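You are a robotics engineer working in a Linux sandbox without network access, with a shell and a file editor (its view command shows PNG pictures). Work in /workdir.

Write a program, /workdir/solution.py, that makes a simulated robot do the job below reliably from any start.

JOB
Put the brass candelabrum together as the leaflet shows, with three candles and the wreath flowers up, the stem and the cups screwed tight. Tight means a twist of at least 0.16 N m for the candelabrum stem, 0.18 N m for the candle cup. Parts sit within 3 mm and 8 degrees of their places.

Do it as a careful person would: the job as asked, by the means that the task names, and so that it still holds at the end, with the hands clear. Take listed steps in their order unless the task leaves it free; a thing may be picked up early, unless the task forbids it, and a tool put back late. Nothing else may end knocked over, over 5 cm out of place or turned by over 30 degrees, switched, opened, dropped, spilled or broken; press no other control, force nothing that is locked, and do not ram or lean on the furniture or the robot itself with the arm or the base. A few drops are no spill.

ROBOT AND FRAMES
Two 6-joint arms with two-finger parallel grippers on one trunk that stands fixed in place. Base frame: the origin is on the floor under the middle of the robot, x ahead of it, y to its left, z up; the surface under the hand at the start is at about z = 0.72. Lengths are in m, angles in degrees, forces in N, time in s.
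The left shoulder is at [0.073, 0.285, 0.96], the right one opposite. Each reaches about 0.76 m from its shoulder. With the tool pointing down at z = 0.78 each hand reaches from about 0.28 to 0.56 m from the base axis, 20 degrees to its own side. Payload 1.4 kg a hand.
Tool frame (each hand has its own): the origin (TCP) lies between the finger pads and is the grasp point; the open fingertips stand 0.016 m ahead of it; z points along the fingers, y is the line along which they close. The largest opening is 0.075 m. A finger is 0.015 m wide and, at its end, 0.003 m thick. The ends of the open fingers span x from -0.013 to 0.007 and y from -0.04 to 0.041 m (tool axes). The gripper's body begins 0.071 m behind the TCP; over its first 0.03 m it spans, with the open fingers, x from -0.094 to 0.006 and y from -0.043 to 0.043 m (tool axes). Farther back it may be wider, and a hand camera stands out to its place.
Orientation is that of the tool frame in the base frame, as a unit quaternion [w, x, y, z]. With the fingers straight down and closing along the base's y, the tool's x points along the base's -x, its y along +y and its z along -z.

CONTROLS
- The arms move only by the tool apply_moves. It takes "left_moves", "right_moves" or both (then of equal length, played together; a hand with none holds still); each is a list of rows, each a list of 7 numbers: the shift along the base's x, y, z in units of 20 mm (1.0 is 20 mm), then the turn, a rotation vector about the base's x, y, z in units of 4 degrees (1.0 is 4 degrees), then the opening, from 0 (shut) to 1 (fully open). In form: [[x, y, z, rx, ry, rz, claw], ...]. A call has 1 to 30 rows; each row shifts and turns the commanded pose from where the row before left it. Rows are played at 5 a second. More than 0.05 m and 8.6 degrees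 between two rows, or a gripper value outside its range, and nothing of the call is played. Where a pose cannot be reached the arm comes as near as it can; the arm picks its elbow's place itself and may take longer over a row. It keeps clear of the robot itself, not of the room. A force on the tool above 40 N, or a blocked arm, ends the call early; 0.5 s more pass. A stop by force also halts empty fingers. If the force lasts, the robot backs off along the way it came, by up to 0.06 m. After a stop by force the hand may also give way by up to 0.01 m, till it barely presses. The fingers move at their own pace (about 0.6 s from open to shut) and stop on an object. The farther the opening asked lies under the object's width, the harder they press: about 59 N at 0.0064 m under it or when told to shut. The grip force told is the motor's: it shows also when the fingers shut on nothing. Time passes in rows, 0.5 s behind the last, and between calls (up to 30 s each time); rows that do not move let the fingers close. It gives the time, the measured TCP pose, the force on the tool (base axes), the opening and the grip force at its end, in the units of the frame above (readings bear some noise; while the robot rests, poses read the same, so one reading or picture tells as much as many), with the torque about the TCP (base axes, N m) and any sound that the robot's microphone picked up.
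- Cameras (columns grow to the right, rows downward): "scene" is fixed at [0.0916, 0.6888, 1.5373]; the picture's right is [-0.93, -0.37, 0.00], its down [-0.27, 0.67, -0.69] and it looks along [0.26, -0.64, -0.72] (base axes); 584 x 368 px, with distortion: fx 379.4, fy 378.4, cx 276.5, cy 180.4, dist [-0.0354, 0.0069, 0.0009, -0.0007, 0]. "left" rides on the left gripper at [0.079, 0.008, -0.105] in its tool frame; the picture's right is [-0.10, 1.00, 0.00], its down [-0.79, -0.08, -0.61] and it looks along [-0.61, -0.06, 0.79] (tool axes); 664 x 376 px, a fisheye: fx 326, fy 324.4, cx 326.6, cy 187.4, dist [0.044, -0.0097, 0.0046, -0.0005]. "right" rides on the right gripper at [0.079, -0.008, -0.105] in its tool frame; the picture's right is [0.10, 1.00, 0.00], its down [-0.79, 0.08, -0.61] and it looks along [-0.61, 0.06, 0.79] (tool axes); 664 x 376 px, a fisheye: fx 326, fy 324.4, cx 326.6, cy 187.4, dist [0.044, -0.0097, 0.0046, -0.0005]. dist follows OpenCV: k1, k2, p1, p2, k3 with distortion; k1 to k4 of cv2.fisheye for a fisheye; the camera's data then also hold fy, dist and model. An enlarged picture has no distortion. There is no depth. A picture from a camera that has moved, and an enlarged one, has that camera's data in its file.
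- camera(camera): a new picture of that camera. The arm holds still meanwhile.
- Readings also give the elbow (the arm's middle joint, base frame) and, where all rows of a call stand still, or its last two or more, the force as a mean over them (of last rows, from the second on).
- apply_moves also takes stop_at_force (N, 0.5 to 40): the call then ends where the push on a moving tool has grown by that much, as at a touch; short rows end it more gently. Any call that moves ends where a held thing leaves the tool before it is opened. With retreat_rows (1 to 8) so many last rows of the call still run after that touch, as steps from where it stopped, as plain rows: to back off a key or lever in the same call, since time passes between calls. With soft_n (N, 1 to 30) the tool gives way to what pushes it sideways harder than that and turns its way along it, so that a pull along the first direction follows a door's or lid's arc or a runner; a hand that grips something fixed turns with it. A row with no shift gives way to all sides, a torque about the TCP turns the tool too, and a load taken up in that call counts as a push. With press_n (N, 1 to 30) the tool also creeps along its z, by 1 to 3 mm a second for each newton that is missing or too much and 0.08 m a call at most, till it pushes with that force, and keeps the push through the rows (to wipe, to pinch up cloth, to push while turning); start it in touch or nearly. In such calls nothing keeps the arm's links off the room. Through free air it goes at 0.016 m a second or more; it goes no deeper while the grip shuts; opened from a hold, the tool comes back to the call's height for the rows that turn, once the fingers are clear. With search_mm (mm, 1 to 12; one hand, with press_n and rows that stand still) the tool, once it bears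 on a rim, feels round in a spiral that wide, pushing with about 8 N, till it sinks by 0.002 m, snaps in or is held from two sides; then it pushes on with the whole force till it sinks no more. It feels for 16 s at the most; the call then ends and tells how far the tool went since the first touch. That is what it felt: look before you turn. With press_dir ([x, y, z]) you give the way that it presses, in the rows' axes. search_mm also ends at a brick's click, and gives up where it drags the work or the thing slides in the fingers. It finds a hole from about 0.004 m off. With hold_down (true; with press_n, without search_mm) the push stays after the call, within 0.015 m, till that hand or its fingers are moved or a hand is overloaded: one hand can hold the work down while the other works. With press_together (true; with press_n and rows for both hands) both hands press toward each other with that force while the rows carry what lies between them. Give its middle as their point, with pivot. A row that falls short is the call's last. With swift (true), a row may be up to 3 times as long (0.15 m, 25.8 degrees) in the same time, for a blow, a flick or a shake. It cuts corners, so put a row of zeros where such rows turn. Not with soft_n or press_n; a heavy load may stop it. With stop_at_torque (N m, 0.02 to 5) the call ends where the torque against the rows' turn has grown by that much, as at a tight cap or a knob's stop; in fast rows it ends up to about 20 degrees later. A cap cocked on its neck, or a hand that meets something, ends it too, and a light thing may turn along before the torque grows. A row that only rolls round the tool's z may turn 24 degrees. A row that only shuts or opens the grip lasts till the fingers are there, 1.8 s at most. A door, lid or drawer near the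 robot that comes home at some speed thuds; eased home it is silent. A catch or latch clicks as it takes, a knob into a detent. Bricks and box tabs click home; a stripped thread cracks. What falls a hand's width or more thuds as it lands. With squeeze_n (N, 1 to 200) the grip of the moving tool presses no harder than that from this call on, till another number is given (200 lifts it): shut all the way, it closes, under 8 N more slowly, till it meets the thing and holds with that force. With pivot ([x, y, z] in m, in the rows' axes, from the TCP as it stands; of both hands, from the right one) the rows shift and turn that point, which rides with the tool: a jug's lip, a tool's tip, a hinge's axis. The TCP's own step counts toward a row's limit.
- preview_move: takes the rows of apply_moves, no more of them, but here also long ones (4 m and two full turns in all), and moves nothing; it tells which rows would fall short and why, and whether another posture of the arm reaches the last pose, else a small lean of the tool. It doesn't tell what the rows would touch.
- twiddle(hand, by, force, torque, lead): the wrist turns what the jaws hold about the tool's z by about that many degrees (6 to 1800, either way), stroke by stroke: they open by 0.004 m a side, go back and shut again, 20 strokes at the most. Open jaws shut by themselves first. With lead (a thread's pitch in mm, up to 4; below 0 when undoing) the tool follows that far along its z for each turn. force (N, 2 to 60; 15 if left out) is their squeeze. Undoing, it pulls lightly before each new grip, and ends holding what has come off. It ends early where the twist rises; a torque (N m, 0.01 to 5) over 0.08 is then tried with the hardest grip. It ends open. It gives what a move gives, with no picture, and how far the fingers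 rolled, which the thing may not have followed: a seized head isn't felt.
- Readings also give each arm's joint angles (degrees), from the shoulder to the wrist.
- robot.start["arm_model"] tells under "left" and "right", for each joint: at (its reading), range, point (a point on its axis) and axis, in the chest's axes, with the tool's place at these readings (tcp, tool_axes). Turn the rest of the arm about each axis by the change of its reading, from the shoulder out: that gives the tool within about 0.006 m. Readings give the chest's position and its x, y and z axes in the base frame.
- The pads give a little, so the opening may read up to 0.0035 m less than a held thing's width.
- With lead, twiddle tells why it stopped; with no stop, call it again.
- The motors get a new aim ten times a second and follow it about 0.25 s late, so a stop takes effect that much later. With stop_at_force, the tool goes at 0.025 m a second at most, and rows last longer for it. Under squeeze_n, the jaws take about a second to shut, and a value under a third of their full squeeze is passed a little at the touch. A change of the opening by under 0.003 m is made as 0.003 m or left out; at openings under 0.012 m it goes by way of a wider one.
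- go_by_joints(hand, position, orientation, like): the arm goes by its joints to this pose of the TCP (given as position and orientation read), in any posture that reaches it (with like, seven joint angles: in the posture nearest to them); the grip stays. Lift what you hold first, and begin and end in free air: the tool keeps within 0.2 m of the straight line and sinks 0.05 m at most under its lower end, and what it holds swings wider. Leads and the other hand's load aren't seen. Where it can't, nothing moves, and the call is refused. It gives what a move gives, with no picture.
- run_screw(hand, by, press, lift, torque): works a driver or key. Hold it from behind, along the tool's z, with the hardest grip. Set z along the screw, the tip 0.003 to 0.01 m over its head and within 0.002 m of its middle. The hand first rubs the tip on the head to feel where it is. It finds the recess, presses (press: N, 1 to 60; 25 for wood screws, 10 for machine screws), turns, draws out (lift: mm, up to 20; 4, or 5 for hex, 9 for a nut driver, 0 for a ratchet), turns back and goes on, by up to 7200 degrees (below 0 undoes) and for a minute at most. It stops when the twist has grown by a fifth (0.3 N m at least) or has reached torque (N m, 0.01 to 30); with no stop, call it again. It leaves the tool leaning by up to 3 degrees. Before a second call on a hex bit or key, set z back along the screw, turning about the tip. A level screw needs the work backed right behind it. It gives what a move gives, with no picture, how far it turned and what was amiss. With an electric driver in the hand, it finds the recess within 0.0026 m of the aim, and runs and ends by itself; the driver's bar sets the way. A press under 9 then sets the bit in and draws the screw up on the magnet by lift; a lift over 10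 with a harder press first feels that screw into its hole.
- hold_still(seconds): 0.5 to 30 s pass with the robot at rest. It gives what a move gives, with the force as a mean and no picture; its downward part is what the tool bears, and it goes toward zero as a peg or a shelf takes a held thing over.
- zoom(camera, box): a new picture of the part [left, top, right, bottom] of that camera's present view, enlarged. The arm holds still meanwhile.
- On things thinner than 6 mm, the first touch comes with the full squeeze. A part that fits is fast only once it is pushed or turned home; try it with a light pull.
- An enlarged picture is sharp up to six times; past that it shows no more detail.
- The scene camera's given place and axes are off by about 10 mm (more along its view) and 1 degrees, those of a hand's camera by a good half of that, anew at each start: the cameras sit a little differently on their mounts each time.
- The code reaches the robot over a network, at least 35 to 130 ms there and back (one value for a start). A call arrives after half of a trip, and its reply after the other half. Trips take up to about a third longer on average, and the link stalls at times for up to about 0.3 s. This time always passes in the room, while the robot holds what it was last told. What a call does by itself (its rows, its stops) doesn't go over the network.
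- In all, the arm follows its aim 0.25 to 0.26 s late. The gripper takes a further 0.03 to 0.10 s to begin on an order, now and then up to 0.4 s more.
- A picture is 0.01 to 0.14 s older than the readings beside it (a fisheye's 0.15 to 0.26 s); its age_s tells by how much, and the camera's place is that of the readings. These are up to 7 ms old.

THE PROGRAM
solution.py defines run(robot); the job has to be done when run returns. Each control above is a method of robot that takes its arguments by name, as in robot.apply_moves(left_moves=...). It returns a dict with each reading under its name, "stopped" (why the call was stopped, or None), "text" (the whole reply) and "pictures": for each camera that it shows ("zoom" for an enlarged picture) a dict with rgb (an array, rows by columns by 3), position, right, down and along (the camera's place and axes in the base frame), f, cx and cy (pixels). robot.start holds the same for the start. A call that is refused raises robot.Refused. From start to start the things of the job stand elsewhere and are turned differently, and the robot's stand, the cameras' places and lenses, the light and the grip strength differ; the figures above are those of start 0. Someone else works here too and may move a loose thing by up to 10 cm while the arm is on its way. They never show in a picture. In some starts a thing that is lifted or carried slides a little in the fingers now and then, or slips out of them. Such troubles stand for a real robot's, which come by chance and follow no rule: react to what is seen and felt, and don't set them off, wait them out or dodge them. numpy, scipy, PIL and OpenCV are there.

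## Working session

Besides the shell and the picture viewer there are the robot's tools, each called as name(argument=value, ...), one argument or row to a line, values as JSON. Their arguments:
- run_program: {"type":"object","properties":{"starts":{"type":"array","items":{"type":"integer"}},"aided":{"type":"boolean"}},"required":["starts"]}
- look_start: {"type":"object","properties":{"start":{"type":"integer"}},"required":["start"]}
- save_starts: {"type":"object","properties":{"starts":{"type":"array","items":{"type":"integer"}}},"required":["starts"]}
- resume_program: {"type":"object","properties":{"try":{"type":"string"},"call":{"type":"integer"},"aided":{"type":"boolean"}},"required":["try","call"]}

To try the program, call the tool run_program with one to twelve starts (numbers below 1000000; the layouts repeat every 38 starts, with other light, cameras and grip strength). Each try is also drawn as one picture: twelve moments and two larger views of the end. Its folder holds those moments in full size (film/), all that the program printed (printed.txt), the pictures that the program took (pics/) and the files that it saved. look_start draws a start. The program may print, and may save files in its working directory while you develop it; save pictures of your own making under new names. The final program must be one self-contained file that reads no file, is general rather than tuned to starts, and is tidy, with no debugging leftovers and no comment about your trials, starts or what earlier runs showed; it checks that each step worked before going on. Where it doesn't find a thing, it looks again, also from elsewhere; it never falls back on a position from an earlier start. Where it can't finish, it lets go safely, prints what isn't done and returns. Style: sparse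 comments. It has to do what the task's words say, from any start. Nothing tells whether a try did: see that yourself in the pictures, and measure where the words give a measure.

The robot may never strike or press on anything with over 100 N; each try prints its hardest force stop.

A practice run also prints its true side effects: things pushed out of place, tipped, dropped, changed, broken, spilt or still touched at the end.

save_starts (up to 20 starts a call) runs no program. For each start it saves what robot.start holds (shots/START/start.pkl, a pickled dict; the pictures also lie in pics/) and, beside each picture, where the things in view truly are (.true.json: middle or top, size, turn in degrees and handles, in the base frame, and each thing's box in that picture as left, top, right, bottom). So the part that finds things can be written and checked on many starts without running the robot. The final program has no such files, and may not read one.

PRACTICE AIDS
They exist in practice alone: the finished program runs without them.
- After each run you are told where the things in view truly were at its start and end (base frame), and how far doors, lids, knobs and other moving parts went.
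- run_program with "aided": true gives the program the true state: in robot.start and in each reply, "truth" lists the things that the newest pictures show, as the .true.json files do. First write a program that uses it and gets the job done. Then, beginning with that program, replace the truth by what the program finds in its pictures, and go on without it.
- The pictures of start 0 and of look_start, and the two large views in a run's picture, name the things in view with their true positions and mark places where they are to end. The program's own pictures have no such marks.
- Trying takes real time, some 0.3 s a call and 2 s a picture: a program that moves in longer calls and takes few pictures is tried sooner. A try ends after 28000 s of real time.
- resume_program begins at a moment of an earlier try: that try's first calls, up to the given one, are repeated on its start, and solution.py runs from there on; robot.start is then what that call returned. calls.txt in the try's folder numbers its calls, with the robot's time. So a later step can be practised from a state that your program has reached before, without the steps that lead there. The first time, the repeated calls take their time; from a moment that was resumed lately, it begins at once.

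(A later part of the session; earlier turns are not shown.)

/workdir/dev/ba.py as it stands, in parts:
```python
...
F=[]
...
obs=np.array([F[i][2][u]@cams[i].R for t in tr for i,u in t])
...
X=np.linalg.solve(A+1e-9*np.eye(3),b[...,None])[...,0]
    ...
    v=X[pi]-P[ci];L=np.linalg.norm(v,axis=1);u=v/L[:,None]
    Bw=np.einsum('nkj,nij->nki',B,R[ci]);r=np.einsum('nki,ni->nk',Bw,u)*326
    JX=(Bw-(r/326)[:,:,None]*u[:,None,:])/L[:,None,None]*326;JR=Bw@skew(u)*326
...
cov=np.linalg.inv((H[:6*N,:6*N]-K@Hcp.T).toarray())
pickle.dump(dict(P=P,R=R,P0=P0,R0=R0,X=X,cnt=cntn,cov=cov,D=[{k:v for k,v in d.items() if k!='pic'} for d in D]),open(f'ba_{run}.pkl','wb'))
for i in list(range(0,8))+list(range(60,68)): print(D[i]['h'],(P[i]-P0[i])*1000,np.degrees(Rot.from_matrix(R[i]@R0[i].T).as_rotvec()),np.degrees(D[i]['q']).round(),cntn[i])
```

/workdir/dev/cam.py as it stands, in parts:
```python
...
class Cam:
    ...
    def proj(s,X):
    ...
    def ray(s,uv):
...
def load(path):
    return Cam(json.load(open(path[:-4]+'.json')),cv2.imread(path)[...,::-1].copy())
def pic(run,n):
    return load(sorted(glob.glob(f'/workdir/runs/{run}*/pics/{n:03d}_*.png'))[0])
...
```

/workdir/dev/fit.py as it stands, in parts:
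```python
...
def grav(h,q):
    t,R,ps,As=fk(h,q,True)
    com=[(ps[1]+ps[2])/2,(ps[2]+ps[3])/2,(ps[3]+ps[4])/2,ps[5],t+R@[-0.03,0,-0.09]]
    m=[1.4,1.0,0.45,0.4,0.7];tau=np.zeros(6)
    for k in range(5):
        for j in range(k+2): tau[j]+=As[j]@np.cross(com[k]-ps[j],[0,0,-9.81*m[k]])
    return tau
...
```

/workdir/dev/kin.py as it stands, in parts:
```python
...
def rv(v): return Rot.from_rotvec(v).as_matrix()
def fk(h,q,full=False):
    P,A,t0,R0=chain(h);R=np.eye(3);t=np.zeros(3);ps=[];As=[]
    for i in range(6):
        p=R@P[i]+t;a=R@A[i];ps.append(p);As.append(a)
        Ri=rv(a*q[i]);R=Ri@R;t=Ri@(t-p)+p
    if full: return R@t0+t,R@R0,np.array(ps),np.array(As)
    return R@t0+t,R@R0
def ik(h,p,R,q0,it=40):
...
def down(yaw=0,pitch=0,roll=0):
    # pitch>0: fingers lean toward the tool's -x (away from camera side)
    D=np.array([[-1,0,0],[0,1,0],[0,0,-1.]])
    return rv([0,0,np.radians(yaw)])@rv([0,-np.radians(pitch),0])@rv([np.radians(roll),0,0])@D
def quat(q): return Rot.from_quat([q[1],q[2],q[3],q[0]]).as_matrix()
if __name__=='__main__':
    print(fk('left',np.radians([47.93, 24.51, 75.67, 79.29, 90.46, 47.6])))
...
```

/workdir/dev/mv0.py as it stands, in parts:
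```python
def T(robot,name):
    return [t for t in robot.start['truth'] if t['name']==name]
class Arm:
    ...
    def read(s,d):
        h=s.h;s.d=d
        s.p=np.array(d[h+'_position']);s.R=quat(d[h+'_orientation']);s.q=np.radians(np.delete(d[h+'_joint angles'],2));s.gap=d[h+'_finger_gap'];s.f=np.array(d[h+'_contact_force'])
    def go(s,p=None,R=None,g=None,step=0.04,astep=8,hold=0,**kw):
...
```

```bash
cd /workdir/dev; cat > t2.py <<'E'
import pickle,numpy as np,cv2
from kin import *
from cam import *
for run in ['007_start1','007_start5']:
    B=pickle.load(open(f'ba_{run}.pkl','rb'))
    for h in['left','right']:
        I=[i for i,d in enumerate(B['D']) if d['h']==h]
        t=np.array([B['D'][i]['R'].T@(B['P0'][i]-B['D'][i]['p']) for i in I]);R=Rot.from_matrix([B['D'][i]['R'].T@B['R0'][i] for i in I])
        e=np.array([fk(h,B['D'][i]['q'])[0]-B['D'][i]['p'] for i in I])
        er=np.array([Rot.from_matrix(fk(h,B['D'][i]['q'])[1].T@B['D'][i]['R']).as_rotvec() for i in I])
        print(h,t.mean(0)*1000,t.std(0)*1000,np.degrees(R.mean().as_rotvec()),e.mean(0)*1000,e.std(0)*1000,np.degrees(er.mean(0)),np.degrees(er.std(0)))
# zoom vs fisheye consistency
for a,b in[(5,7),(21,22),(17,18),(26,27)]:
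    f=pic('005',a);z=pic('005',b);s=4
    u,v=np.meshgrid(np.arange(0,664,1.),np.arange(0,664,1.));uv=f.proj(f.p+z.ray(np.stack([u,v],-1))).astype(np.float32)
    w=cv2.remap(f.rgb,uv[...,0],uv[...,1],cv2.INTER_CUBIC)
    g=lambda x:cv2.GaussianBlur(cv2.cvtColor(x,cv2.COLOR_RGB2GRAY).astype(np.float32),(0,0),2)
    m=((uv[...,1]>2)&(uv[...,1]<372)).astype(np.uint8)
    M=np.eye(2,3,dtype=np.float32);cc,M=cv2.findTransformECC(g(z.rgb),g(w),M,cv2.MOTION_AFFINE,(3,100,1e-6),m,1)
    print(z.f,z.cx,z.cy,M[:,:2].ravel(),'shift at centre, fisheye px',(M@[332,332,1]-332)*f.f/z.f,np.degrees(Rot.from_matrix(f.R.T@z.R).as_rotvec()))
E
python3 t2.py
```

```text
left [  79.4485    7.3734 -107.0685] [0.1565 0.2035 0.1621] [-28.4576 -31.41    91.7738] [-0.0228 -0.055   0.0159] [0.2261 0.2213 0.2334] [-0.0042 -0.0031 -0.0169] [0.0622 0.0688 0.0612]
right [  79.8849   -8.1821 -104.2955] [0.1922 0.1745 0.1619] [-30.5564 -27.7629  81.1009] [0.0185 0.0037 0.0297] [0.1918 0.2197 0.1939] [-0.0092  0.0106 -0.0102] [0.0512 0.0717 0.0538]
left [  79.4855    7.3951 -107.0238] [0.2028 0.2121 0.1958] [-28.4219 -31.429   91.7766] [-0.0398 -0.0061 -0.0421] [0.2227 0.2336 0.2027] [ 0.0001 -0.0077  0.0036] [0.0554 0.063  0.0597]
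right [  79.8799   -8.1645 -104.2692] [0.1961 0.185  0.1662] [-30.5179 -27.7503  81.117 ] [ 0.0457 -0.0297  0.0028] [0.2114 0.2286 0.2337] [-0.0059  0.0017  0.0021] [0.0546 0.0628 0.059 ]
749.1 322.2 468.9 [ 1.0014 -0.0002  0.0003  0.9971] shift at centre, fisheye px [-0.3011  0.858 ] [ 0.0229 -0.002  -0.0033]
851.7 333.6 333.0 [ 0.9987 -0.0015  0.0024  1.0001] shift at centre, fisheye px [-0.7822 -1.1473] [ 0.0644  0.0345 -0.0588]
851.7 333.6 333.0 [ 1.0012 -0.0002  0.0012  1.0007] shift at centre, fisheye px [-0.5047 -0.4383] [ 0.0025 -0.     -0.0001]
851.7 333.6 333.0 [ 1.0017 -0.0003  0.0034  0.9986] shift at centre, fisheye px [-0.5455 -0.6102] [-0.0013  0.0057 -0.0039]
```

```bash
cd /workdir/dev; cat > t3.py <<'E'
import pickle,numpy as np,cv2
from kin import *
from cam import *
for h in['left','right']:
    ts=[];Rs=[];fs=[]
    for s in range(40):
        d=pickle.load(open(f'../shots/{s}/start.pkl','rb'));c=Cam(d['pictures'][h]);m=d['arm_model'][h]
        p,R=fk(h,np.radians(np.delete(m['at'],2)))
        ts.append(R.T@(c.p-p)*1000);Rs.append(R.T@c.R);fs.append([c.f,c.fy,c.cx,c.cy,*c.k,*c.rgb.shape[:2]])
    r=Rot.from_matrix(Rs)
    print(h,np.mean(ts,0),np.std(ts,0),r.mean().as_rotvec().round(5).tolist(),np.degrees((r*r.mean().inv()).as_rotvec().std(0)));print(np.mean(fs,0),np.std(fs,0))
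    print(np.array(ts[:6]))
ims=[]
for s in range(2,14):
    d=pickle.load(open(f'../shots/{s}/start.pkl','rb'));ims.append(cv2.resize(d['pictures']['left' if s%2 else 'right']['rgb'][...,::-1],(498,282),interpolation=cv2.INTER_AREA))
cv2.imwrite('../pics/s.png',np.vstack([np.hstack(ims[i:i+3]) for i in range(0,12,3)]))
E
python3 t3.py
```

```text
left [  79.4452    7.2555 -107.0275] [0.1055 0.1391 0.1024] [-0.49623, -0.54761, 1.60189] [0.0439 0.0464 0.0456]
[326.     324.4    326.6    187.4      0.044   -0.0097   0.0046  -0.0005 376.     664.    ] [0. 0. 0. 0. 0. 0. 0. 0. 0. 0.]
[[  79.6983    7.4156 -106.9433]
 [  79.3776    7.3723 -106.9643]
 [  79.2246    7.1578 -106.8826]
 [  79.2558    7.1226 -107.2594]
 [  79.4194    7.2791 -106.9865]
 [  79.3428    7.1351 -106.8708]]
right [  79.9668   -8.2645 -104.1781] [0.529  0.1385 0.6262] [-0.53334, -0.48399, 1.41573] [0.0424 0.0476 0.0493]
[326.     324.4    326.6    187.4      0.044   -0.0097   0.0046  -0.0005 376.     664.    ] [0. 0. 0. 0. 0. 0. 0. 0. 0. 0.]
[[  79.9023   -8.2517 -104.2732]
 [  80.1914   -8.2687 -104.1314]
 [  79.796    -8.375  -104.414 ]
 [  79.8069   -8.3821 -104.2758]
 [  80.0185   -8.3292 -104.0858]
 [  79.9152   -8.2112 -104.5154]]
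```

View /workdir/pics/s.png

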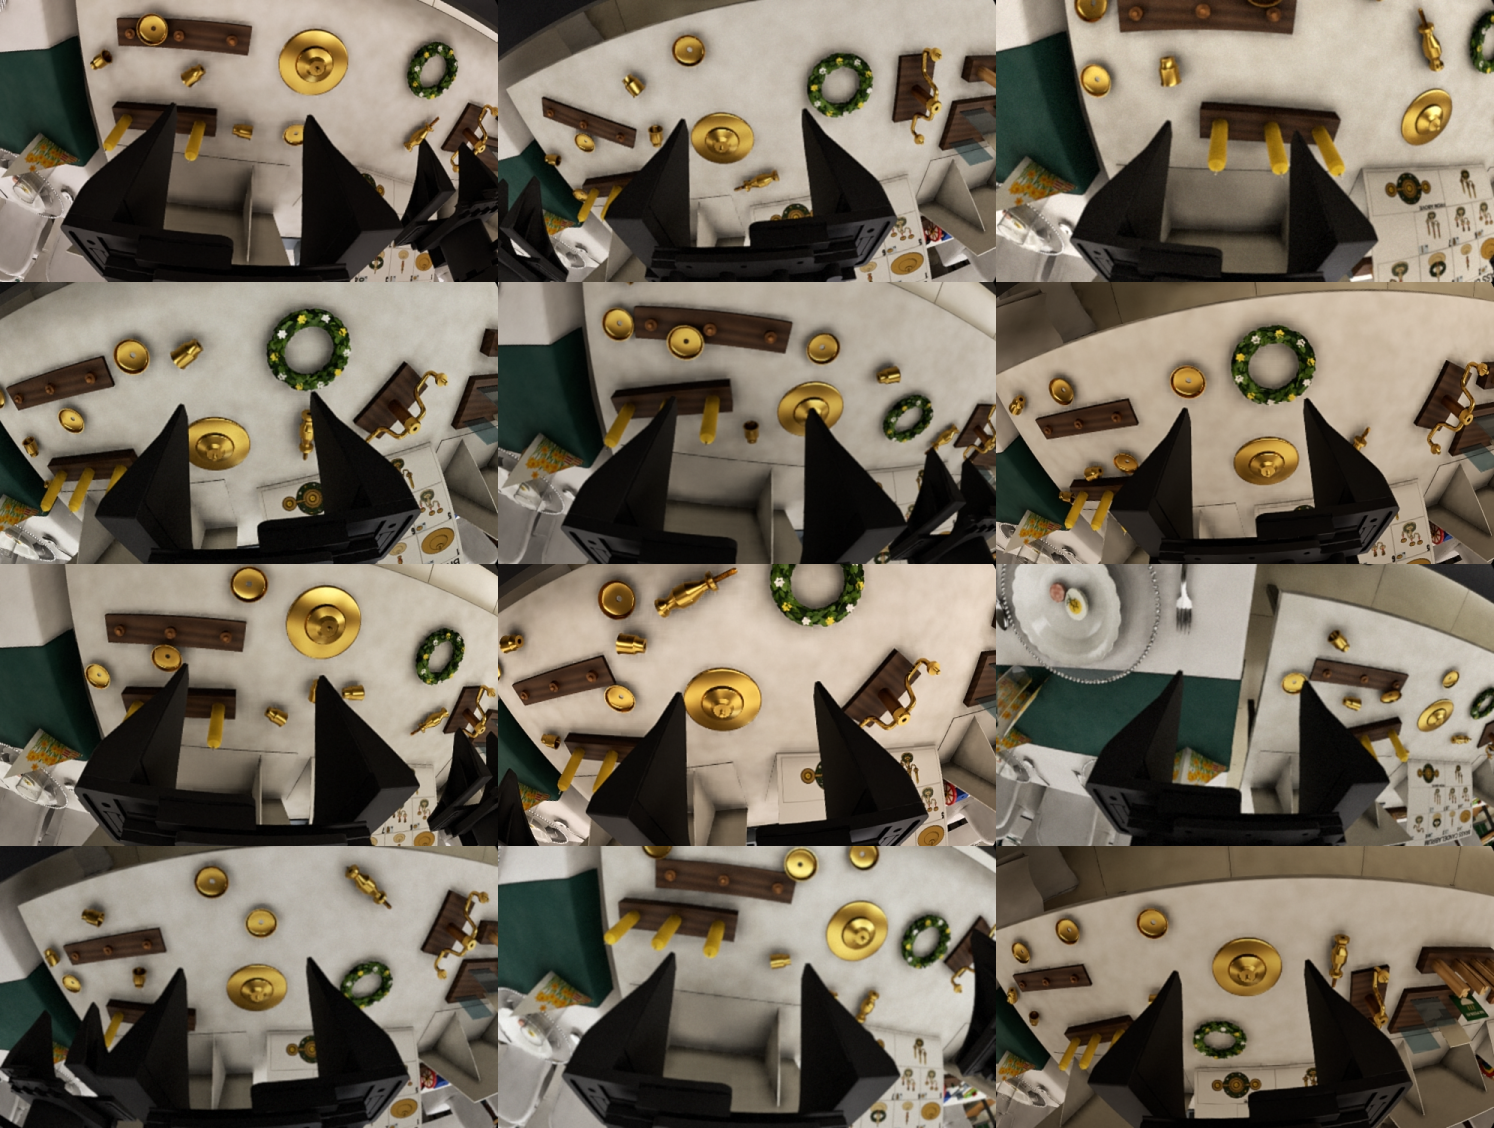

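```bash
cd /workdir/dev; python3 - <<'E'
s=open('ba.py').read()
s=s.replace("pickle.dump(dict(P=P,","pickle.dump(dict(ci=ci[good],pi=pi[good],obs=obs[good],P=P,")
open('ba.py','w').write(s)
E
(python3 ba.py 007_start1 >/dev/null & python3 ba.py 007_start5 >/dev/null; wait)
cat > pba.py <<'E'
import pickle,sys,numpy as np,scipy.sparse as sp
from kin import *
sys.argv=sys.argv[:1]
from fit import grav
MOUNT={'left':(np.array([0.07945,0.00727,-0.10703]),rv([-0.49623,-0.54761,1.60189])),'right':(np.array([0.0799,-0.00825,-0.10427]),rv([-0.53334,-0.48399,1.41573]))}
def skew(v):
    z=np.zeros(len(v));return np.stack([z,-v[:,2],v[:,1],v[:,2],z,-v[:,0],-v[:,1],v[:,0],z],1).reshape(-1,3,3)
def refine(d):
    q=d['q'].copy();t,R,ps,As=fk(d['h'],q,True);J=np.vstack([np.cross(As,t-ps).T,As.T]);e=np.r_[d['p']-t,Rot.from_matrix(d['R']@R.T).as_rotvec()]
    W=np.array([1/1e-4]*3+[1/6e-4]*3);A=np.vstack([J*W[:,None],np.eye(6)/5e-4])
    return q+np.linalg.lstsq(A,np.r_[e*W,np.zeros(6)],rcond=None)[0]
def solve(B,sel,shared=None,slack=1.0,verbose=False):
    D=B['D'];N=len(D);keep=np.isin(B['ci'],sel);c=np.bincount(B['pi'][keep],minlength=len(B['X']));keep&=c[B['pi']]>=2
    ci=B['ci'][keep];used,pi=np.unique(B['pi'][keep],return_inverse=True);obs=B['obs'][keep];X=B['X'][used].copy()
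    Q=[refine(d) for d in D];F=[np.c_[np.diag(grav(d['h'],q)),np.diag(np.sign(d['q']-d['q0'])),np.diag(np.tanh(grav(d['h'],q)/0.05)*[0,0,0,1,1,1])] for d,q in zip(D,Q)]
    x=np.zeros(24+18+6*N)
    sig=np.r_[np.tile([0.025]*5+[1e-4]+[0.005]*3+[0.02]*3,2),[0.02]*18,np.tile([3e-4*slack]*3+[8e-4*slack]*3,N)]
    x0=x.copy()
    if shared is not None: x[24:42]=x0[24:42]=shared;sig[24:42]=1e-6
    e1=np.cross(obs,[0,1,0]);e1/=np.linalg.norm(e1,axis=1,keepdims=True);Bs=np.stack([e1,np.cross(obs,e1)],1)
    def poses(x):
        P=[];R=[];G=np.zeros((N,6,len(x)))
        for i,d in enumerate(D):
            o=0 if d['h']=='left' else 12;t,Rt,ps,As=fk(d['h'],Q[i]+x[o:o+6]+F[i]@x[24:42],True);mt,mR=MOUNT[d['h']];s=x[42+6*i:48+6*i]
            p=t+Rt@(mt+x[o+6:o+9]);P.append(p+s[:3]);R.append(rv(s[3:])@Rt@rv(x[o+9:o+12])@mR)
            J=np.vstack([np.cross(As,p-ps).T,As.T]);G[i,:,o:o+6]=J;G[i,:3,o+6:o+9]=Rt;G[i,3:,o+9:o+12]=Rt;G[i,:,24:42]=J@F[i];G[i,:,42+6*i:48+6*i]=np.eye(6)
        return np.array(P),np.array(R),G.reshape(6*N,-1)
    for it in range(12):
        P,R,G=poses(x)
        v=X[pi]-P[ci];L=np.linalg.norm(v,axis=1);u=v/L[:,None]
        Bw=np.einsum('nkj,nij->nki',Bs,R[ci]);r=np.einsum('nki,ni->nk',Bw,u)*326
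        JX=(Bw-(r/326)[:,:,None]*u[:,None,:])/L[:,None,None]*326;JR=Bw@skew(u)*326
        s=max(0.5,30*0.45**it);w=1/(1+(r**2).sum(1)/s**2)/0.35**2
        n=len(r);rows=np.repeat(np.arange(2*n).reshape(n,2,1),9,2)
        cols=np.concatenate([6*ci[:,None]+np.arange(6),6*N+3*pi[:,None]+np.arange(3)],1)[:,None,:].repeat(2,1)
        sw=np.sqrt(w)[:,None,None];J=sp.csr_matrix(((np.concatenate([-JX,JR,JX],2)*sw).ravel(),(rows.ravel(),cols.ravel())),shape=(2*n,6*N+3*len(X)))
        H=(J.T@J+sp.diags(np.r_[np.zeros(6*N),np.full(3*len(X),10.)])).tocsr();g=J.T@(r*sw[:,:,0]).ravel()
        Hpp=H[6*N:,6*N:].tobsr((3,3));Hi=sp.bsr_matrix((np.linalg.inv(Hpp.data),Hpp.indices,Hpp.indptr));Hcp=H[:6*N,6*N:]
        K=Hcp@Hi;S=G.T@(H[:6*N,:6*N]-K@Hcp.T).toarray()@G+np.diag(1/sig**2)
        dx=-np.linalg.solve(S,G.T@(g[:6*N]-K@g[6*N:])+(x-x0)/sig**2);X+=-(Hi@(g[6*N:]+Hcp.T@(G@dx))).reshape(-1,3);x+=dx
    if verbose:
        print('med',np.median(np.linalg.norm(r,axis=1)),'slack rms',np.sqrt((x[42:].reshape(N,6)**2).mean(0))*[1e3,1e3,1e3,57.3,57.3,57.3])
        sd=np.sqrt(np.diag(np.linalg.inv(S)))
        for o in(0,12): print('  off',np.degrees(x[o:o+5]).round(2),'+-',np.degrees(sd[o:o+5]).round(2),'mount',(x[o+6:o+9]*1e3).round(1),'+-',(sd[o+6:o+9]*1e3).round(1),np.degrees(x[o+9:o+12]).round(2))
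        print(np.degrees(x[24:42]).reshape(3,6).round(3))
        m=(X[:,0]<0.55)&(abs(X[:,1])<0.45)&(abs(X[:,2]-0.72)<0.03);print(np.histogram(X[m,2],np.arange(0.712,0.735,0.001))[0])
    y=x.copy();y[42:]=0
    return x,poses(y)[:2]
if __name__=='__main__':
  for run in['007_start1','007_start5']:
    B=pickle.load(open(f'ba_{run}.pkl','rb'))
    x,(P,R)=solve(B,np.arange(120),verbose=True)
    for k in(8,15):
      for o in(0,15,30):
        _,(P2,R2)=solve(B,np.r_[o:o+k,60+o:60+o+k],x[24:42])
        e=(P2+R2[:,:,2]*0.13-P-R[:,:,2]*0.13)*1e3;er=np.degrees(Rot.from_matrix(R2@R.transpose(0,2,1)).as_rotvec())
        print(k,'mean',e.mean(0).round(2),er.mean(0).round(2),'sd',e.std(0).round(2),er.std(0).round(2))
E
python3 pba.py
```

```text
med 0.22383920294904136 slack rms [0.2413 0.2592 0.2454 0.0992 0.0615 0.0524]
  off [-0.3   0.13  0.2  -0.03 -0.44] +- [0.02 0.04 0.11 0.06 0.01] mount [0.7 3.6 1.2] +- [0.1 0.1 0.1] [-0.06 -0.22 -1.53]
  off [-0.02  0.05  0.45 -0.84 -0.44] +- [0.02 0.04 0.11 0.07 0.02] mount [3.3 5.  7.9] +- [0.1 0.1 0.2] [ 0.05 -0.42 -0.12]
[[ 0.     0.049 -0.011  0.304  0.455  0.171]
 [-0.146 -0.027 -0.015 -0.016 -0.058 -0.034]
 [ 0.     0.     0.     0.114  0.045  0.019]]
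[ 2  5  4  8 11 18 16 18 12 17 19 19 16 17 29 15 32 36 38 36 45 51 60]
8 mean [-0.29 -0.5  -0.95] [-0.05  0.29 -0.11] sd [0.49 0.35 0.4 ] [0.13 0.08 0.05]
8 mean [-0.58 -0.93  0.46] [-0.01 -0.04 -0.19] sd [0.46 0.36 0.5 ] [0.06 0.09 0.05]
8 mean [ 0.37 -0.43  1.12] [ 0.02  0.04 -0.11] sd [0.32 0.34 0.84] [0.05 0.1  0.05]
15 mean [ 0.12 -0.29  0.09] [ 0.    0.06 -0.06] sd [0.18 0.15 0.15] [0.03 0.02 0.03]
15 mean [-0.38 -0.81 -0.12] [-0.01 -0.04 -0.14] sd [0.45 0.25 0.31] [0.05 0.05 0.04]
15 mean [-0.35 -0.32  0.9 ] [ 0.03 -0.03 -0.11] sd [0.4  0.22 0.2 ] [0.03 0.04 0.02]
med 0.2246171686603145 slack rms [0.3564 0.3487 0.3366 0.0806 0.0716 0.0624]
  off [-1.06 -0.65  1.37  3.15  1.17] +- [0.02 0.04 0.11 0.06 0.01] mount [-0.9 -1.6  1.3] +- [0.1 0.1 0.1] [-0.67  0.18  0.21]
  off [ 1.   -0.12  0.18  0.05 -2.27] +- [0.02 0.04 0.12 0.07 0.02] mount [-2.6  5.5  2.8] +- [0.1 0.1 0.2] [-0.26 -0.52  0.92]
[[ 0.     0.066 -0.001  0.376  0.485 -0.248]
 [-0.137 -0.046 -0.05  -0.02  -0.046 -0.038]
 [ 0.     0.     0.     0.126  0.065  0.038]]
[ 6  5  6  5  9 15 15 19 13 16 20 13 25 20 24 31 19 29 30 28 27 33 44]
8 mean [-0.75 -0.46 -2.2 ] [-0.03  0.25 -0.13] sd [0.51 0.61 0.36] [0.12 0.07 0.04]
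8 mean [-0.3  -0.64  0.17] [ 0.01 -0.02 -0.14] sd [0.36 0.53 0.21] [0.07 0.11 0.05]
8 mean [0.64 0.5  1.61] [ 0.08 -0.1  -0.03] sd [0.37 0.5  0.18] [0.08 0.1  0.07]
15 mean [ 0.07 -0.21 -0.85] [-0.04  0.1  -0.07] sd [0.21 0.23 0.28] [0.05 0.04 0.02]
15 mean [-0.46 -0.39 -0.23] [-0.01 -0.05 -0.1 ] sd [0.24 0.34 0.38] [0.07 0.08 0.05]
15 mean [0.09 0.22 0.63] [ 0.04 -0.06  0.01] sd [0.19 0.23 0.14] [0.03 0.03 0.05]
```

```bash
cd /workdir/dev; cat > t4.py <<'E'
import pickle,sys,numpy as np
from kin import *
from pba import refine,grav
for run in['007_start1','007_start5']:
  B=pickle.load(open(f'ba_{run}.pkl','rb'))
  for h in['left','right']:
    D=[d for d in B['D'] if d['h']==h]
    e=np.degrees([refine(d)-d['qc'] for d in D]);s=np.array([np.sign(d['q']-d['q0']) for d in D]);big=np.array([abs(d['q']-d['q0'])>0.2 for d in D]);g=np.array([grav(h,d['q']) for d in D])
    o=[]
    for j in range(6):
        A=np.c_[s[:,j],g[:,j],s[:,j]*abs(g[:,j])][big[:,j]];y=e[big[:,j],j];x=np.linalg.lstsq(A,y,rcond=1e-3)[0];o.append(np.r_[x,np.std(y-A@x),np.abs(e[:,j]).max(),y[A[:,0]>0].mean(),y[A[:,0]<0].mean()])
    print(run,h,'sign,grav,sign*grav,sd,max,mean+,mean-');print(np.round(o,2))
E
python3 t4.py
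```

```text
007_start1 left sign,grav,sign*grav,sd,max,mean+,mean-
[[-0.17  0.    0.    0.3   1.32  0.14  0.5 ]
 [-0.32 -0.06  0.    0.65  2.23 -0.81  0.03]
 [-0.98  0.08  0.1   0.98  3.02 -0.06  0.88]
 [-0.33 -0.05  0.2   0.51  1.49 -0.33  0.14]
 [-0.56  1.85  2.22  0.23  0.96 -0.39  0.5 ]
 [-0.45  0.15  2.38  0.34  1.71  0.1   0.95]]
007_start1 right sign,grav,sign*grav,sd,max,mean+,mean-
[[-0.3   0.    0.    0.26  0.91 -0.17  0.45]
 [-1.12  0.02  0.1   0.45  1.59 -0.13  0.7 ]
 [ 1.36 -0.16 -0.33  0.61  2.42 -1.21 -0.53]
 [ 0.17  1.   -0.48  0.74  2.35  0.53  1.05]
 [-0.41  0.17 -0.45  0.28  1.17 -0.57  0.42]
 [-0.37 -0.71 -4.39  0.3   1.21 -0.44  0.45]]
007_start5 left sign,grav,sign*grav,sd,max,mean+,mean-
[[-0.24  0.    0.    0.23  0.91  0.01  0.49]
 [-0.63 -0.04  0.04  0.53  1.81 -0.68  0.26]
 [ 0.1   0.03 -0.08  0.75  2.29 -0.16  0.52]
 [-0.51  0.01  0.39  0.39  1.45 -0.48  0.21]
 [-0.38  0.99  0.72  0.24  0.9  -0.35  0.44]
 [-0.45 -1.76  3.12  0.27  1.27  0.13  0.9 ]]
007_start5 right sign,grav,sign*grav,sd,max,mean+,mean-
[[-0.23  0.    0.    0.18  0.68 -0.14  0.32]
 [-0.8   0.    0.05  0.42  1.49 -0.33  0.57]
 [ 2.04 -0.15 -0.48  0.56  2.08 -1.26 -0.39]
 [ 0.37  0.49 -1.65  0.72  2.53  0.46  1.15]
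 [-0.35 -0.6  -1.18  0.29  1.19 -0.56  0.33]
 [-0.51  2.93  1.92  0.21  1.09 -0.48  0.51]]
```

```bash
cd /workdir; cat dev/kin.py | sed '/^if __name__/,$d' > solution.py; cat dev/mv0.py >> solution.py; cat >> solution.py <<'E'
def refine(h,p,Rr,q):
    t,R,ps,As=fk(h,q,True);J=np.vstack([np.cross(As,t-ps).T,As.T]);e=np.r_[p-t,Rot.from_matrix(Rr@R.T).as_rotvec()]
    W=np.array([1/1e-4]*3+[1/6e-4]*3);A=np.vstack([J*W[:,None],np.eye(6)/5e-4])
    return q+np.linalg.lstsq(A,np.r_[e*W,np.zeros(6)],rcond=None)[0]
def run(robot):
    import sys,pickle;sys.stdout=open("log.txt","w",buffering=1)
    L=Arm(robot,'left');out=[]
    L.go([0.38,0.2,0.88],down(-17,0))
    q0,_=ik('left',L.cp,L.cR,L.q)
    def cmd(dq,hold=0):
        L.go(*fk('left',q0+np.radians(dq)),hold=hold);out.append(np.r_[dq,np.degrees(refine('left',L.p,L.R,L.q)-q0),L.f])
    for a in list(np.arange(0,1.61,0.2))+list(np.arange(1.4,-1.61,-0.2))+list(np.arange(-1.4,0.1,0.2))+[0,0,3,0,-3,0]:
        cmd(np.ones(6)*a)
    d=robot.hold_still(seconds=3);L.read(d);out.append(np.r_[np.zeros(6),np.degrees(refine('left',L.p,L.R,L.q)-q0),L.f]);print(d['text'])
    np.savetxt('o.txt',out,fmt='%6.2f')
    d=robot.apply_moves(left_moves=[[0,0,-0.5,0,0,0,1]]*2,stop_at_force=10);print(d['text'])
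    d=robot.apply_moves(left_moves=[[0,0,0.5,0,0,0,0.5]]*2);print(d['text'])
    d=robot.apply_moves(left_moves=[[0,0,0,0,0,0,0]],squeeze_n=20);print(d['text'])
    d=robot.preview_move(left_moves=[[20,0,0,0,0,0,0]]);print(d)
    d=robot.twiddle(hand='left',by=200,force=15,lead=1);print(d)
E
```

```text
(no output)
```

run_program(
  starts=[5],
)

```text
start 5: the program ran to its end; ended at 46 s after 46 calls; force stops 0; side effects: none; picture: runs/008_start5/film.png
truly, at the start (base frame, m): candelabrum foot middle [0.482, -0.05, 0.738], turned 172.0 degrees; box wreath middle [0.327, 0.111, 0.73], turned -93.0 degrees; cross arm middle [0.439, 0.273, 0.771], turned -38.0 degrees; drip pan middle [0.292, -0.453, 0.726], turned -4.0 degrees; table candle middle [0.489, -0.231, 0.783], turned -90.0 degrees; drip pan middle [0.379, -0.291, 0.726], turned 104.0 degrees; table candle middle [0.489, -0.306, 0.783], turned -90.0 degrees; drip pan middle [0.295, -0.134, 0.726], turned -88.0 degrees; table candle middle [0.489, -0.381, 0.783], turned -90.0 degrees; candelabrum stem middle [0.483, 0.11, 0.734], turned -2.0 degrees; candle cup middle [0.536, -0.46, 0.734], turned -110.0 degrees; candle cup middle [0.303, -0.053, 0.734], turned 118.0 degrees; candle cup middle [0.42, -0.433, 0.734], turned -13.0 degrees; drip pan board middle [0.31, -0.295, 0.731], turned -90.0 degrees; candle block middle [0.489, -0.306, 0.733], turned -90.0 degrees; branch stand middle [0.439, 0.273, 0.759], turned -128.0 degrees
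truly, at the end (base frame, m): candelabrum foot middle [0.482, -0.05, 0.738], turned 172.0 degrees; box wreath middle [0.327, 0.111, 0.73], turned -93.0 degrees; cross arm middle [0.439, 0.273, 0.771], turned -38.0 degrees; drip pan middle [0.292, -0.453, 0.726], turned -4.0 degrees; table candle middle [0.489, -0.231, 0.783], turned -90.0 degrees; drip pan middle [0.379, -0.291, 0.726], turned 104.0 degrees; table candle middle [0.489, -0.306, 0.783], turned -90.0 degrees; drip pan middle [0.295, -0.134, 0.726], turned -88.0 degrees; table candle middle [0.489, -0.381, 0.783], turned -90.0 degrees; candelabrum stem middle [0.483, 0.11, 0.734], turned -2.0 degrees; candle cup middle [0.536, -0.46, 0.734], turned -110.0 degrees; candle cup middle [0.303, -0.053, 0.734], turned 118.0 degrees; candle cup middle [0.42, -0.433, 0.734], turned -13.0 degrees; branch stand middle [0.439, 0.273, 0.759], turned -128.0 degrees; drip pan board middle [0.31, -0.295, 0.731], turned -90.0 degrees; candelabrum leaflet middle [0.686, 0.23, 0.853], turned -84.0 degrees
```

```bash
cd /workdir/runs/008*; cat o.txt | cut -c1-7,43-; grep -v "^left t\|^right\|^chest\|elbow" log.txt | cut -c1-700
```

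```text
  0.00   0.07  -0.81   0.50  -0.18   0.08   0.22  -1.80   0.80   2.00
  0.20   0.15  -0.25   0.52  -0.09   0.11   0.26  -3.00   0.70   0.20
  0.40   0.28  -0.22   0.52  -0.10   0.31   0.27   0.10   0.30   1.10
  0.60   0.30  -0.11   0.51   0.22   0.28   0.28   2.30  -0.20   0.60
  0.80   0.41  -0.07   0.69   0.26   0.30   0.29   1.10   0.30   1.60
  1.00   0.60   0.41   0.82   0.71   0.54   0.38   0.40   0.20   1.60
  1.20   0.91   0.39   1.28   0.68   0.89   0.57   1.30   0.60   0.60
  1.40   1.07   0.59   1.39   0.89   1.12   1.08  -2.30   1.40   0.70
  1.60   1.27   1.01   1.51   1.30   1.31   1.18  -1.30   1.60   0.30
  1.40   1.27   1.01   1.49   1.26   1.31   1.18  -1.00  -0.30   0.40
  1.20   1.18   0.96   1.50   1.19   1.22   1.08  -1.60   0.30   0.20
  1.00   1.07   0.90   1.51   1.19   1.22   1.08  -2.50   1.20  -0.20
  0.80   0.98   0.88   1.39   0.81   1.20   1.09   1.40  -0.70  -0.10
  0.60   0.69   0.89   1.20   0.81   0.73   0.90   1.50   0.20  -1.20
  0.40   0.55   0.93   1.01   0.66   0.73   0.88  -3.10   0.80  -2.00
  0.20   0.54   0.89   0.81   0.22   0.60   0.46  -1.40  -0.50  -0.90
  0.00   0.17   0.68   0.80  -0.07   0.39   0.28   0.50   0.40  -2.70
 -0.20   0.01   0.48   0.70  -0.20   0.19   0.31   0.00  -0.30  -2.40
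 -0.40  -0.21   0.39   0.31  -0.22  -0.09  -0.22  -1.00  -0.30  -1.90
 -0.60  -0.45   0.41  -0.32  -0.24  -0.29  -0.34   2.20  -0.40  -3.10
 -0.80  -0.63   0.09  -0.32  -0.42  -0.49  -0.42  -0.50  -0.40  -1.20
 -1.00  -0.73  -0.38  -0.69  -1.01  -0.60  -0.73   6.30  -2.90   0.30
 -1.20  -0.92  -0.53  -0.71  -1.19  -0.81  -0.71  -2.30  -0.40  -1.50
 -1.40  -1.21  -0.80  -0.72  -1.48  -1.00  -0.79  -3.10  -0.60  -2.00
 -1.60  -1.33  -1.00  -0.75  -1.60  -1.29  -1.21   0.40  -1.30  -1.10
 -1.40  -1.31  -1.03  -0.77  -1.58  -1.23  -1.14   2.70  -0.60  -0.40
 -1.20  -1.29  -1.02  -0.75  -1.58  -1.29  -1.13   2.10  -0.60  -0.20
 -1.00  -1.14  -0.98  -0.78  -1.41  -1.24  -1.12   0.90  -0.70   0.20
 -0.80  -0.99  -0.99  -0.57  -1.49  -1.16  -1.11   1.10   0.20   0.00
 -0.60  -0.87  -0.97  -0.48  -1.32  -1.00  -1.06   2.60   0.00   1.10
 -0.40  -0.66  -0.89  -0.48  -0.80  -0.69  -0.64  -4.20   1.60   0.20
 -0.20  -0.46  -0.84  -0.30  -0.62  -0.58  -0.65   4.20  -0.40   1.20
 -0.00  -0.19  -0.72  -0.12  -0.43  -0.19  -0.31  -1.40   0.90   0.20
  0.00  -0.18  -0.74  -0.10  -0.52  -0.23  -0.31  -0.20   0.90   1.80
  0.00  -0.18  -0.74  -0.10  -0.52  -0.23  -0.31   1.20   0.80   1.20
  3.00   2.59   2.31   2.81   2.29   2.51   2.37   1.10  -1.00   1.80
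  0.00   0.26   0.71   0.70   0.00   0.33   0.16   4.60  -1.30  -1.10
 -3.00  -2.86  -2.45  -1.96  -2.91  -2.89  -2.89  -1.50   0.50  -3.40
  0.00  -0.23  -0.67  -0.37  -0.39  -0.28  -0.39   4.00  -1.30   1.60
  0.00  -0.24  -0.61  -0.39  -0.30  -0.30  -0.44   0.90   0.00   0.50
time: 38.2
left_position: [0.3842, 0.1995, 0.8845]
left_orientation: [0.011, 0.15, 0.989, -0.004]
left_contact_force: [0.9, 0.0, 0.5]
left_mean force: [0.78, 0.54, 1.38]
left_torque: [-0.05, -0.04, -0.02]
left_finger_gap: 0.075
left_grasp_force: 0.1
left_joint angles: [17.0, 26.1, 0.0, 94.1, 58.5, 89.7, -0.1]
time: 39.6
left_position: [0.3823, 0.2003, 0.8651]
left_orientation: [0.007, 0.149, 0.989, -0.004]
left_contact_force: [-0.1, 1.3, 1.2]
left_torque: [0.02, 0.03, -0.02]
left_finger_gap: 0.075
left_grasp_force: 0.1
left_joint angles: [17.1, 27.4, 0.0, 96.8, 54.9, 89.7, -0.1]
left joints allow a turn about the tool's z of: [120.0, -120.0]
time: 40.6
left_position: [0.3763, 0.2019, 0.8732]
left_orientation: [-0.009, 0.15, 0.989, -0.001]
left_contact_force: [-0.8, 1.3, -2.7]
left_torque: [-0.04, -0.03, -0.04]
left_finger_gap: 0.0381
left_grasp_force: 0.1
left_joint angles: [17.2, 27.3, 0.0, 95.5, 58.3, 89.8, -0.1]
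left joints allow a turn about the tool's z of: [120.0, -120.0]
time: 43.4
left_position: [0.3776, 0.2013, 0.8752]
left_orientation: [-0.008, 0.149, 0.989, -0.001]
left_contact_force: [-2.0, 0.8, -0.8]
left_mean force: [-1.22, 0.94, -1.7]
left_torque: [-0.01, -0.01, -0.07]
left_finger_gap: 0.0
left_grasp_force: 0.0
left_joint angles: [17.1, 27.3, 0.0, 94.9, 58.7, 89.8, 0.0]
left joints allow a turn about the tool's z of: [120.0, -120.0]
{'stopped': None, 'text': 'left hand would fall short: row 1 (row 1: joint 4 at its end (1 is at the shoulder); short by 0.265 m and 0.0 degrees; no clear posture reaches the last pose from here)', 'left hand would fall short': 'row 1 (row 1: joint 4 at its end (1 is at the shoulder); short by 0.265 m and 0.0 degrees; no clear posture reaches the last pose from here)', 'pictures': {}}
```

```bash
cd /workdir/runs/008*; tail -1 log.txt | cut -c1-900; tail -3 calls.txt
```

```text
{'stopped': 'the jaws are shut, and hold nothing', 'text': 'time: 45.6\nleft_position: [0.3776, 0.2013, 0.8752]\nleft_orientation: [-0.008, 0.149, 0.989, -0.001]\nleft_contact_force: [-2.1, 1.1, -2.2]\nleft_mean force: [-1.52, 0.94, -1.53]\nleft_torque: [-0.03, 0.03, 0.01]\nleft_finger_gap: 0.0\nleft_grasp_force: 0.0\nleft_joint angles: [17.1, 27.3, 0.0, 94.9, 58.7, 89.8, 0.0]\nleft_elbow: [0.195, 0.2581, 1.195]\nright_position: [0.2863, -0.2707, 1.0186]\nright_orientation: [0.0, -0.001, 1.0, 0.004]\nright_contact_force: [0.5, -0.5, 0.5]\nright_mean force: [0.04, -0.04, 0.01]\nright_torque: [0.0, 0.0, 0.02]\nright_finger_gap: 0.075\nright_grasp_force: 0.1\nright_joint angles: [5.9, 0.4, 0.0, 95.4, 84.1, 89.5, 5.8]\nright_elbow: [0.082, -0.2981, 1.2243]\nchest position: [-0.0001, -0.0, 0.9599]\nchest axes: [[1.0, 0.0, 0.0], [0.0, 1.0, 0.0], [0.0, 0.0, 1.0]]\nfingers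 rolled: 0.0\nstrokes: 
44 43.4 s apply_moves
45 43.5 s preview_move
46 45.6 s twiddle
```

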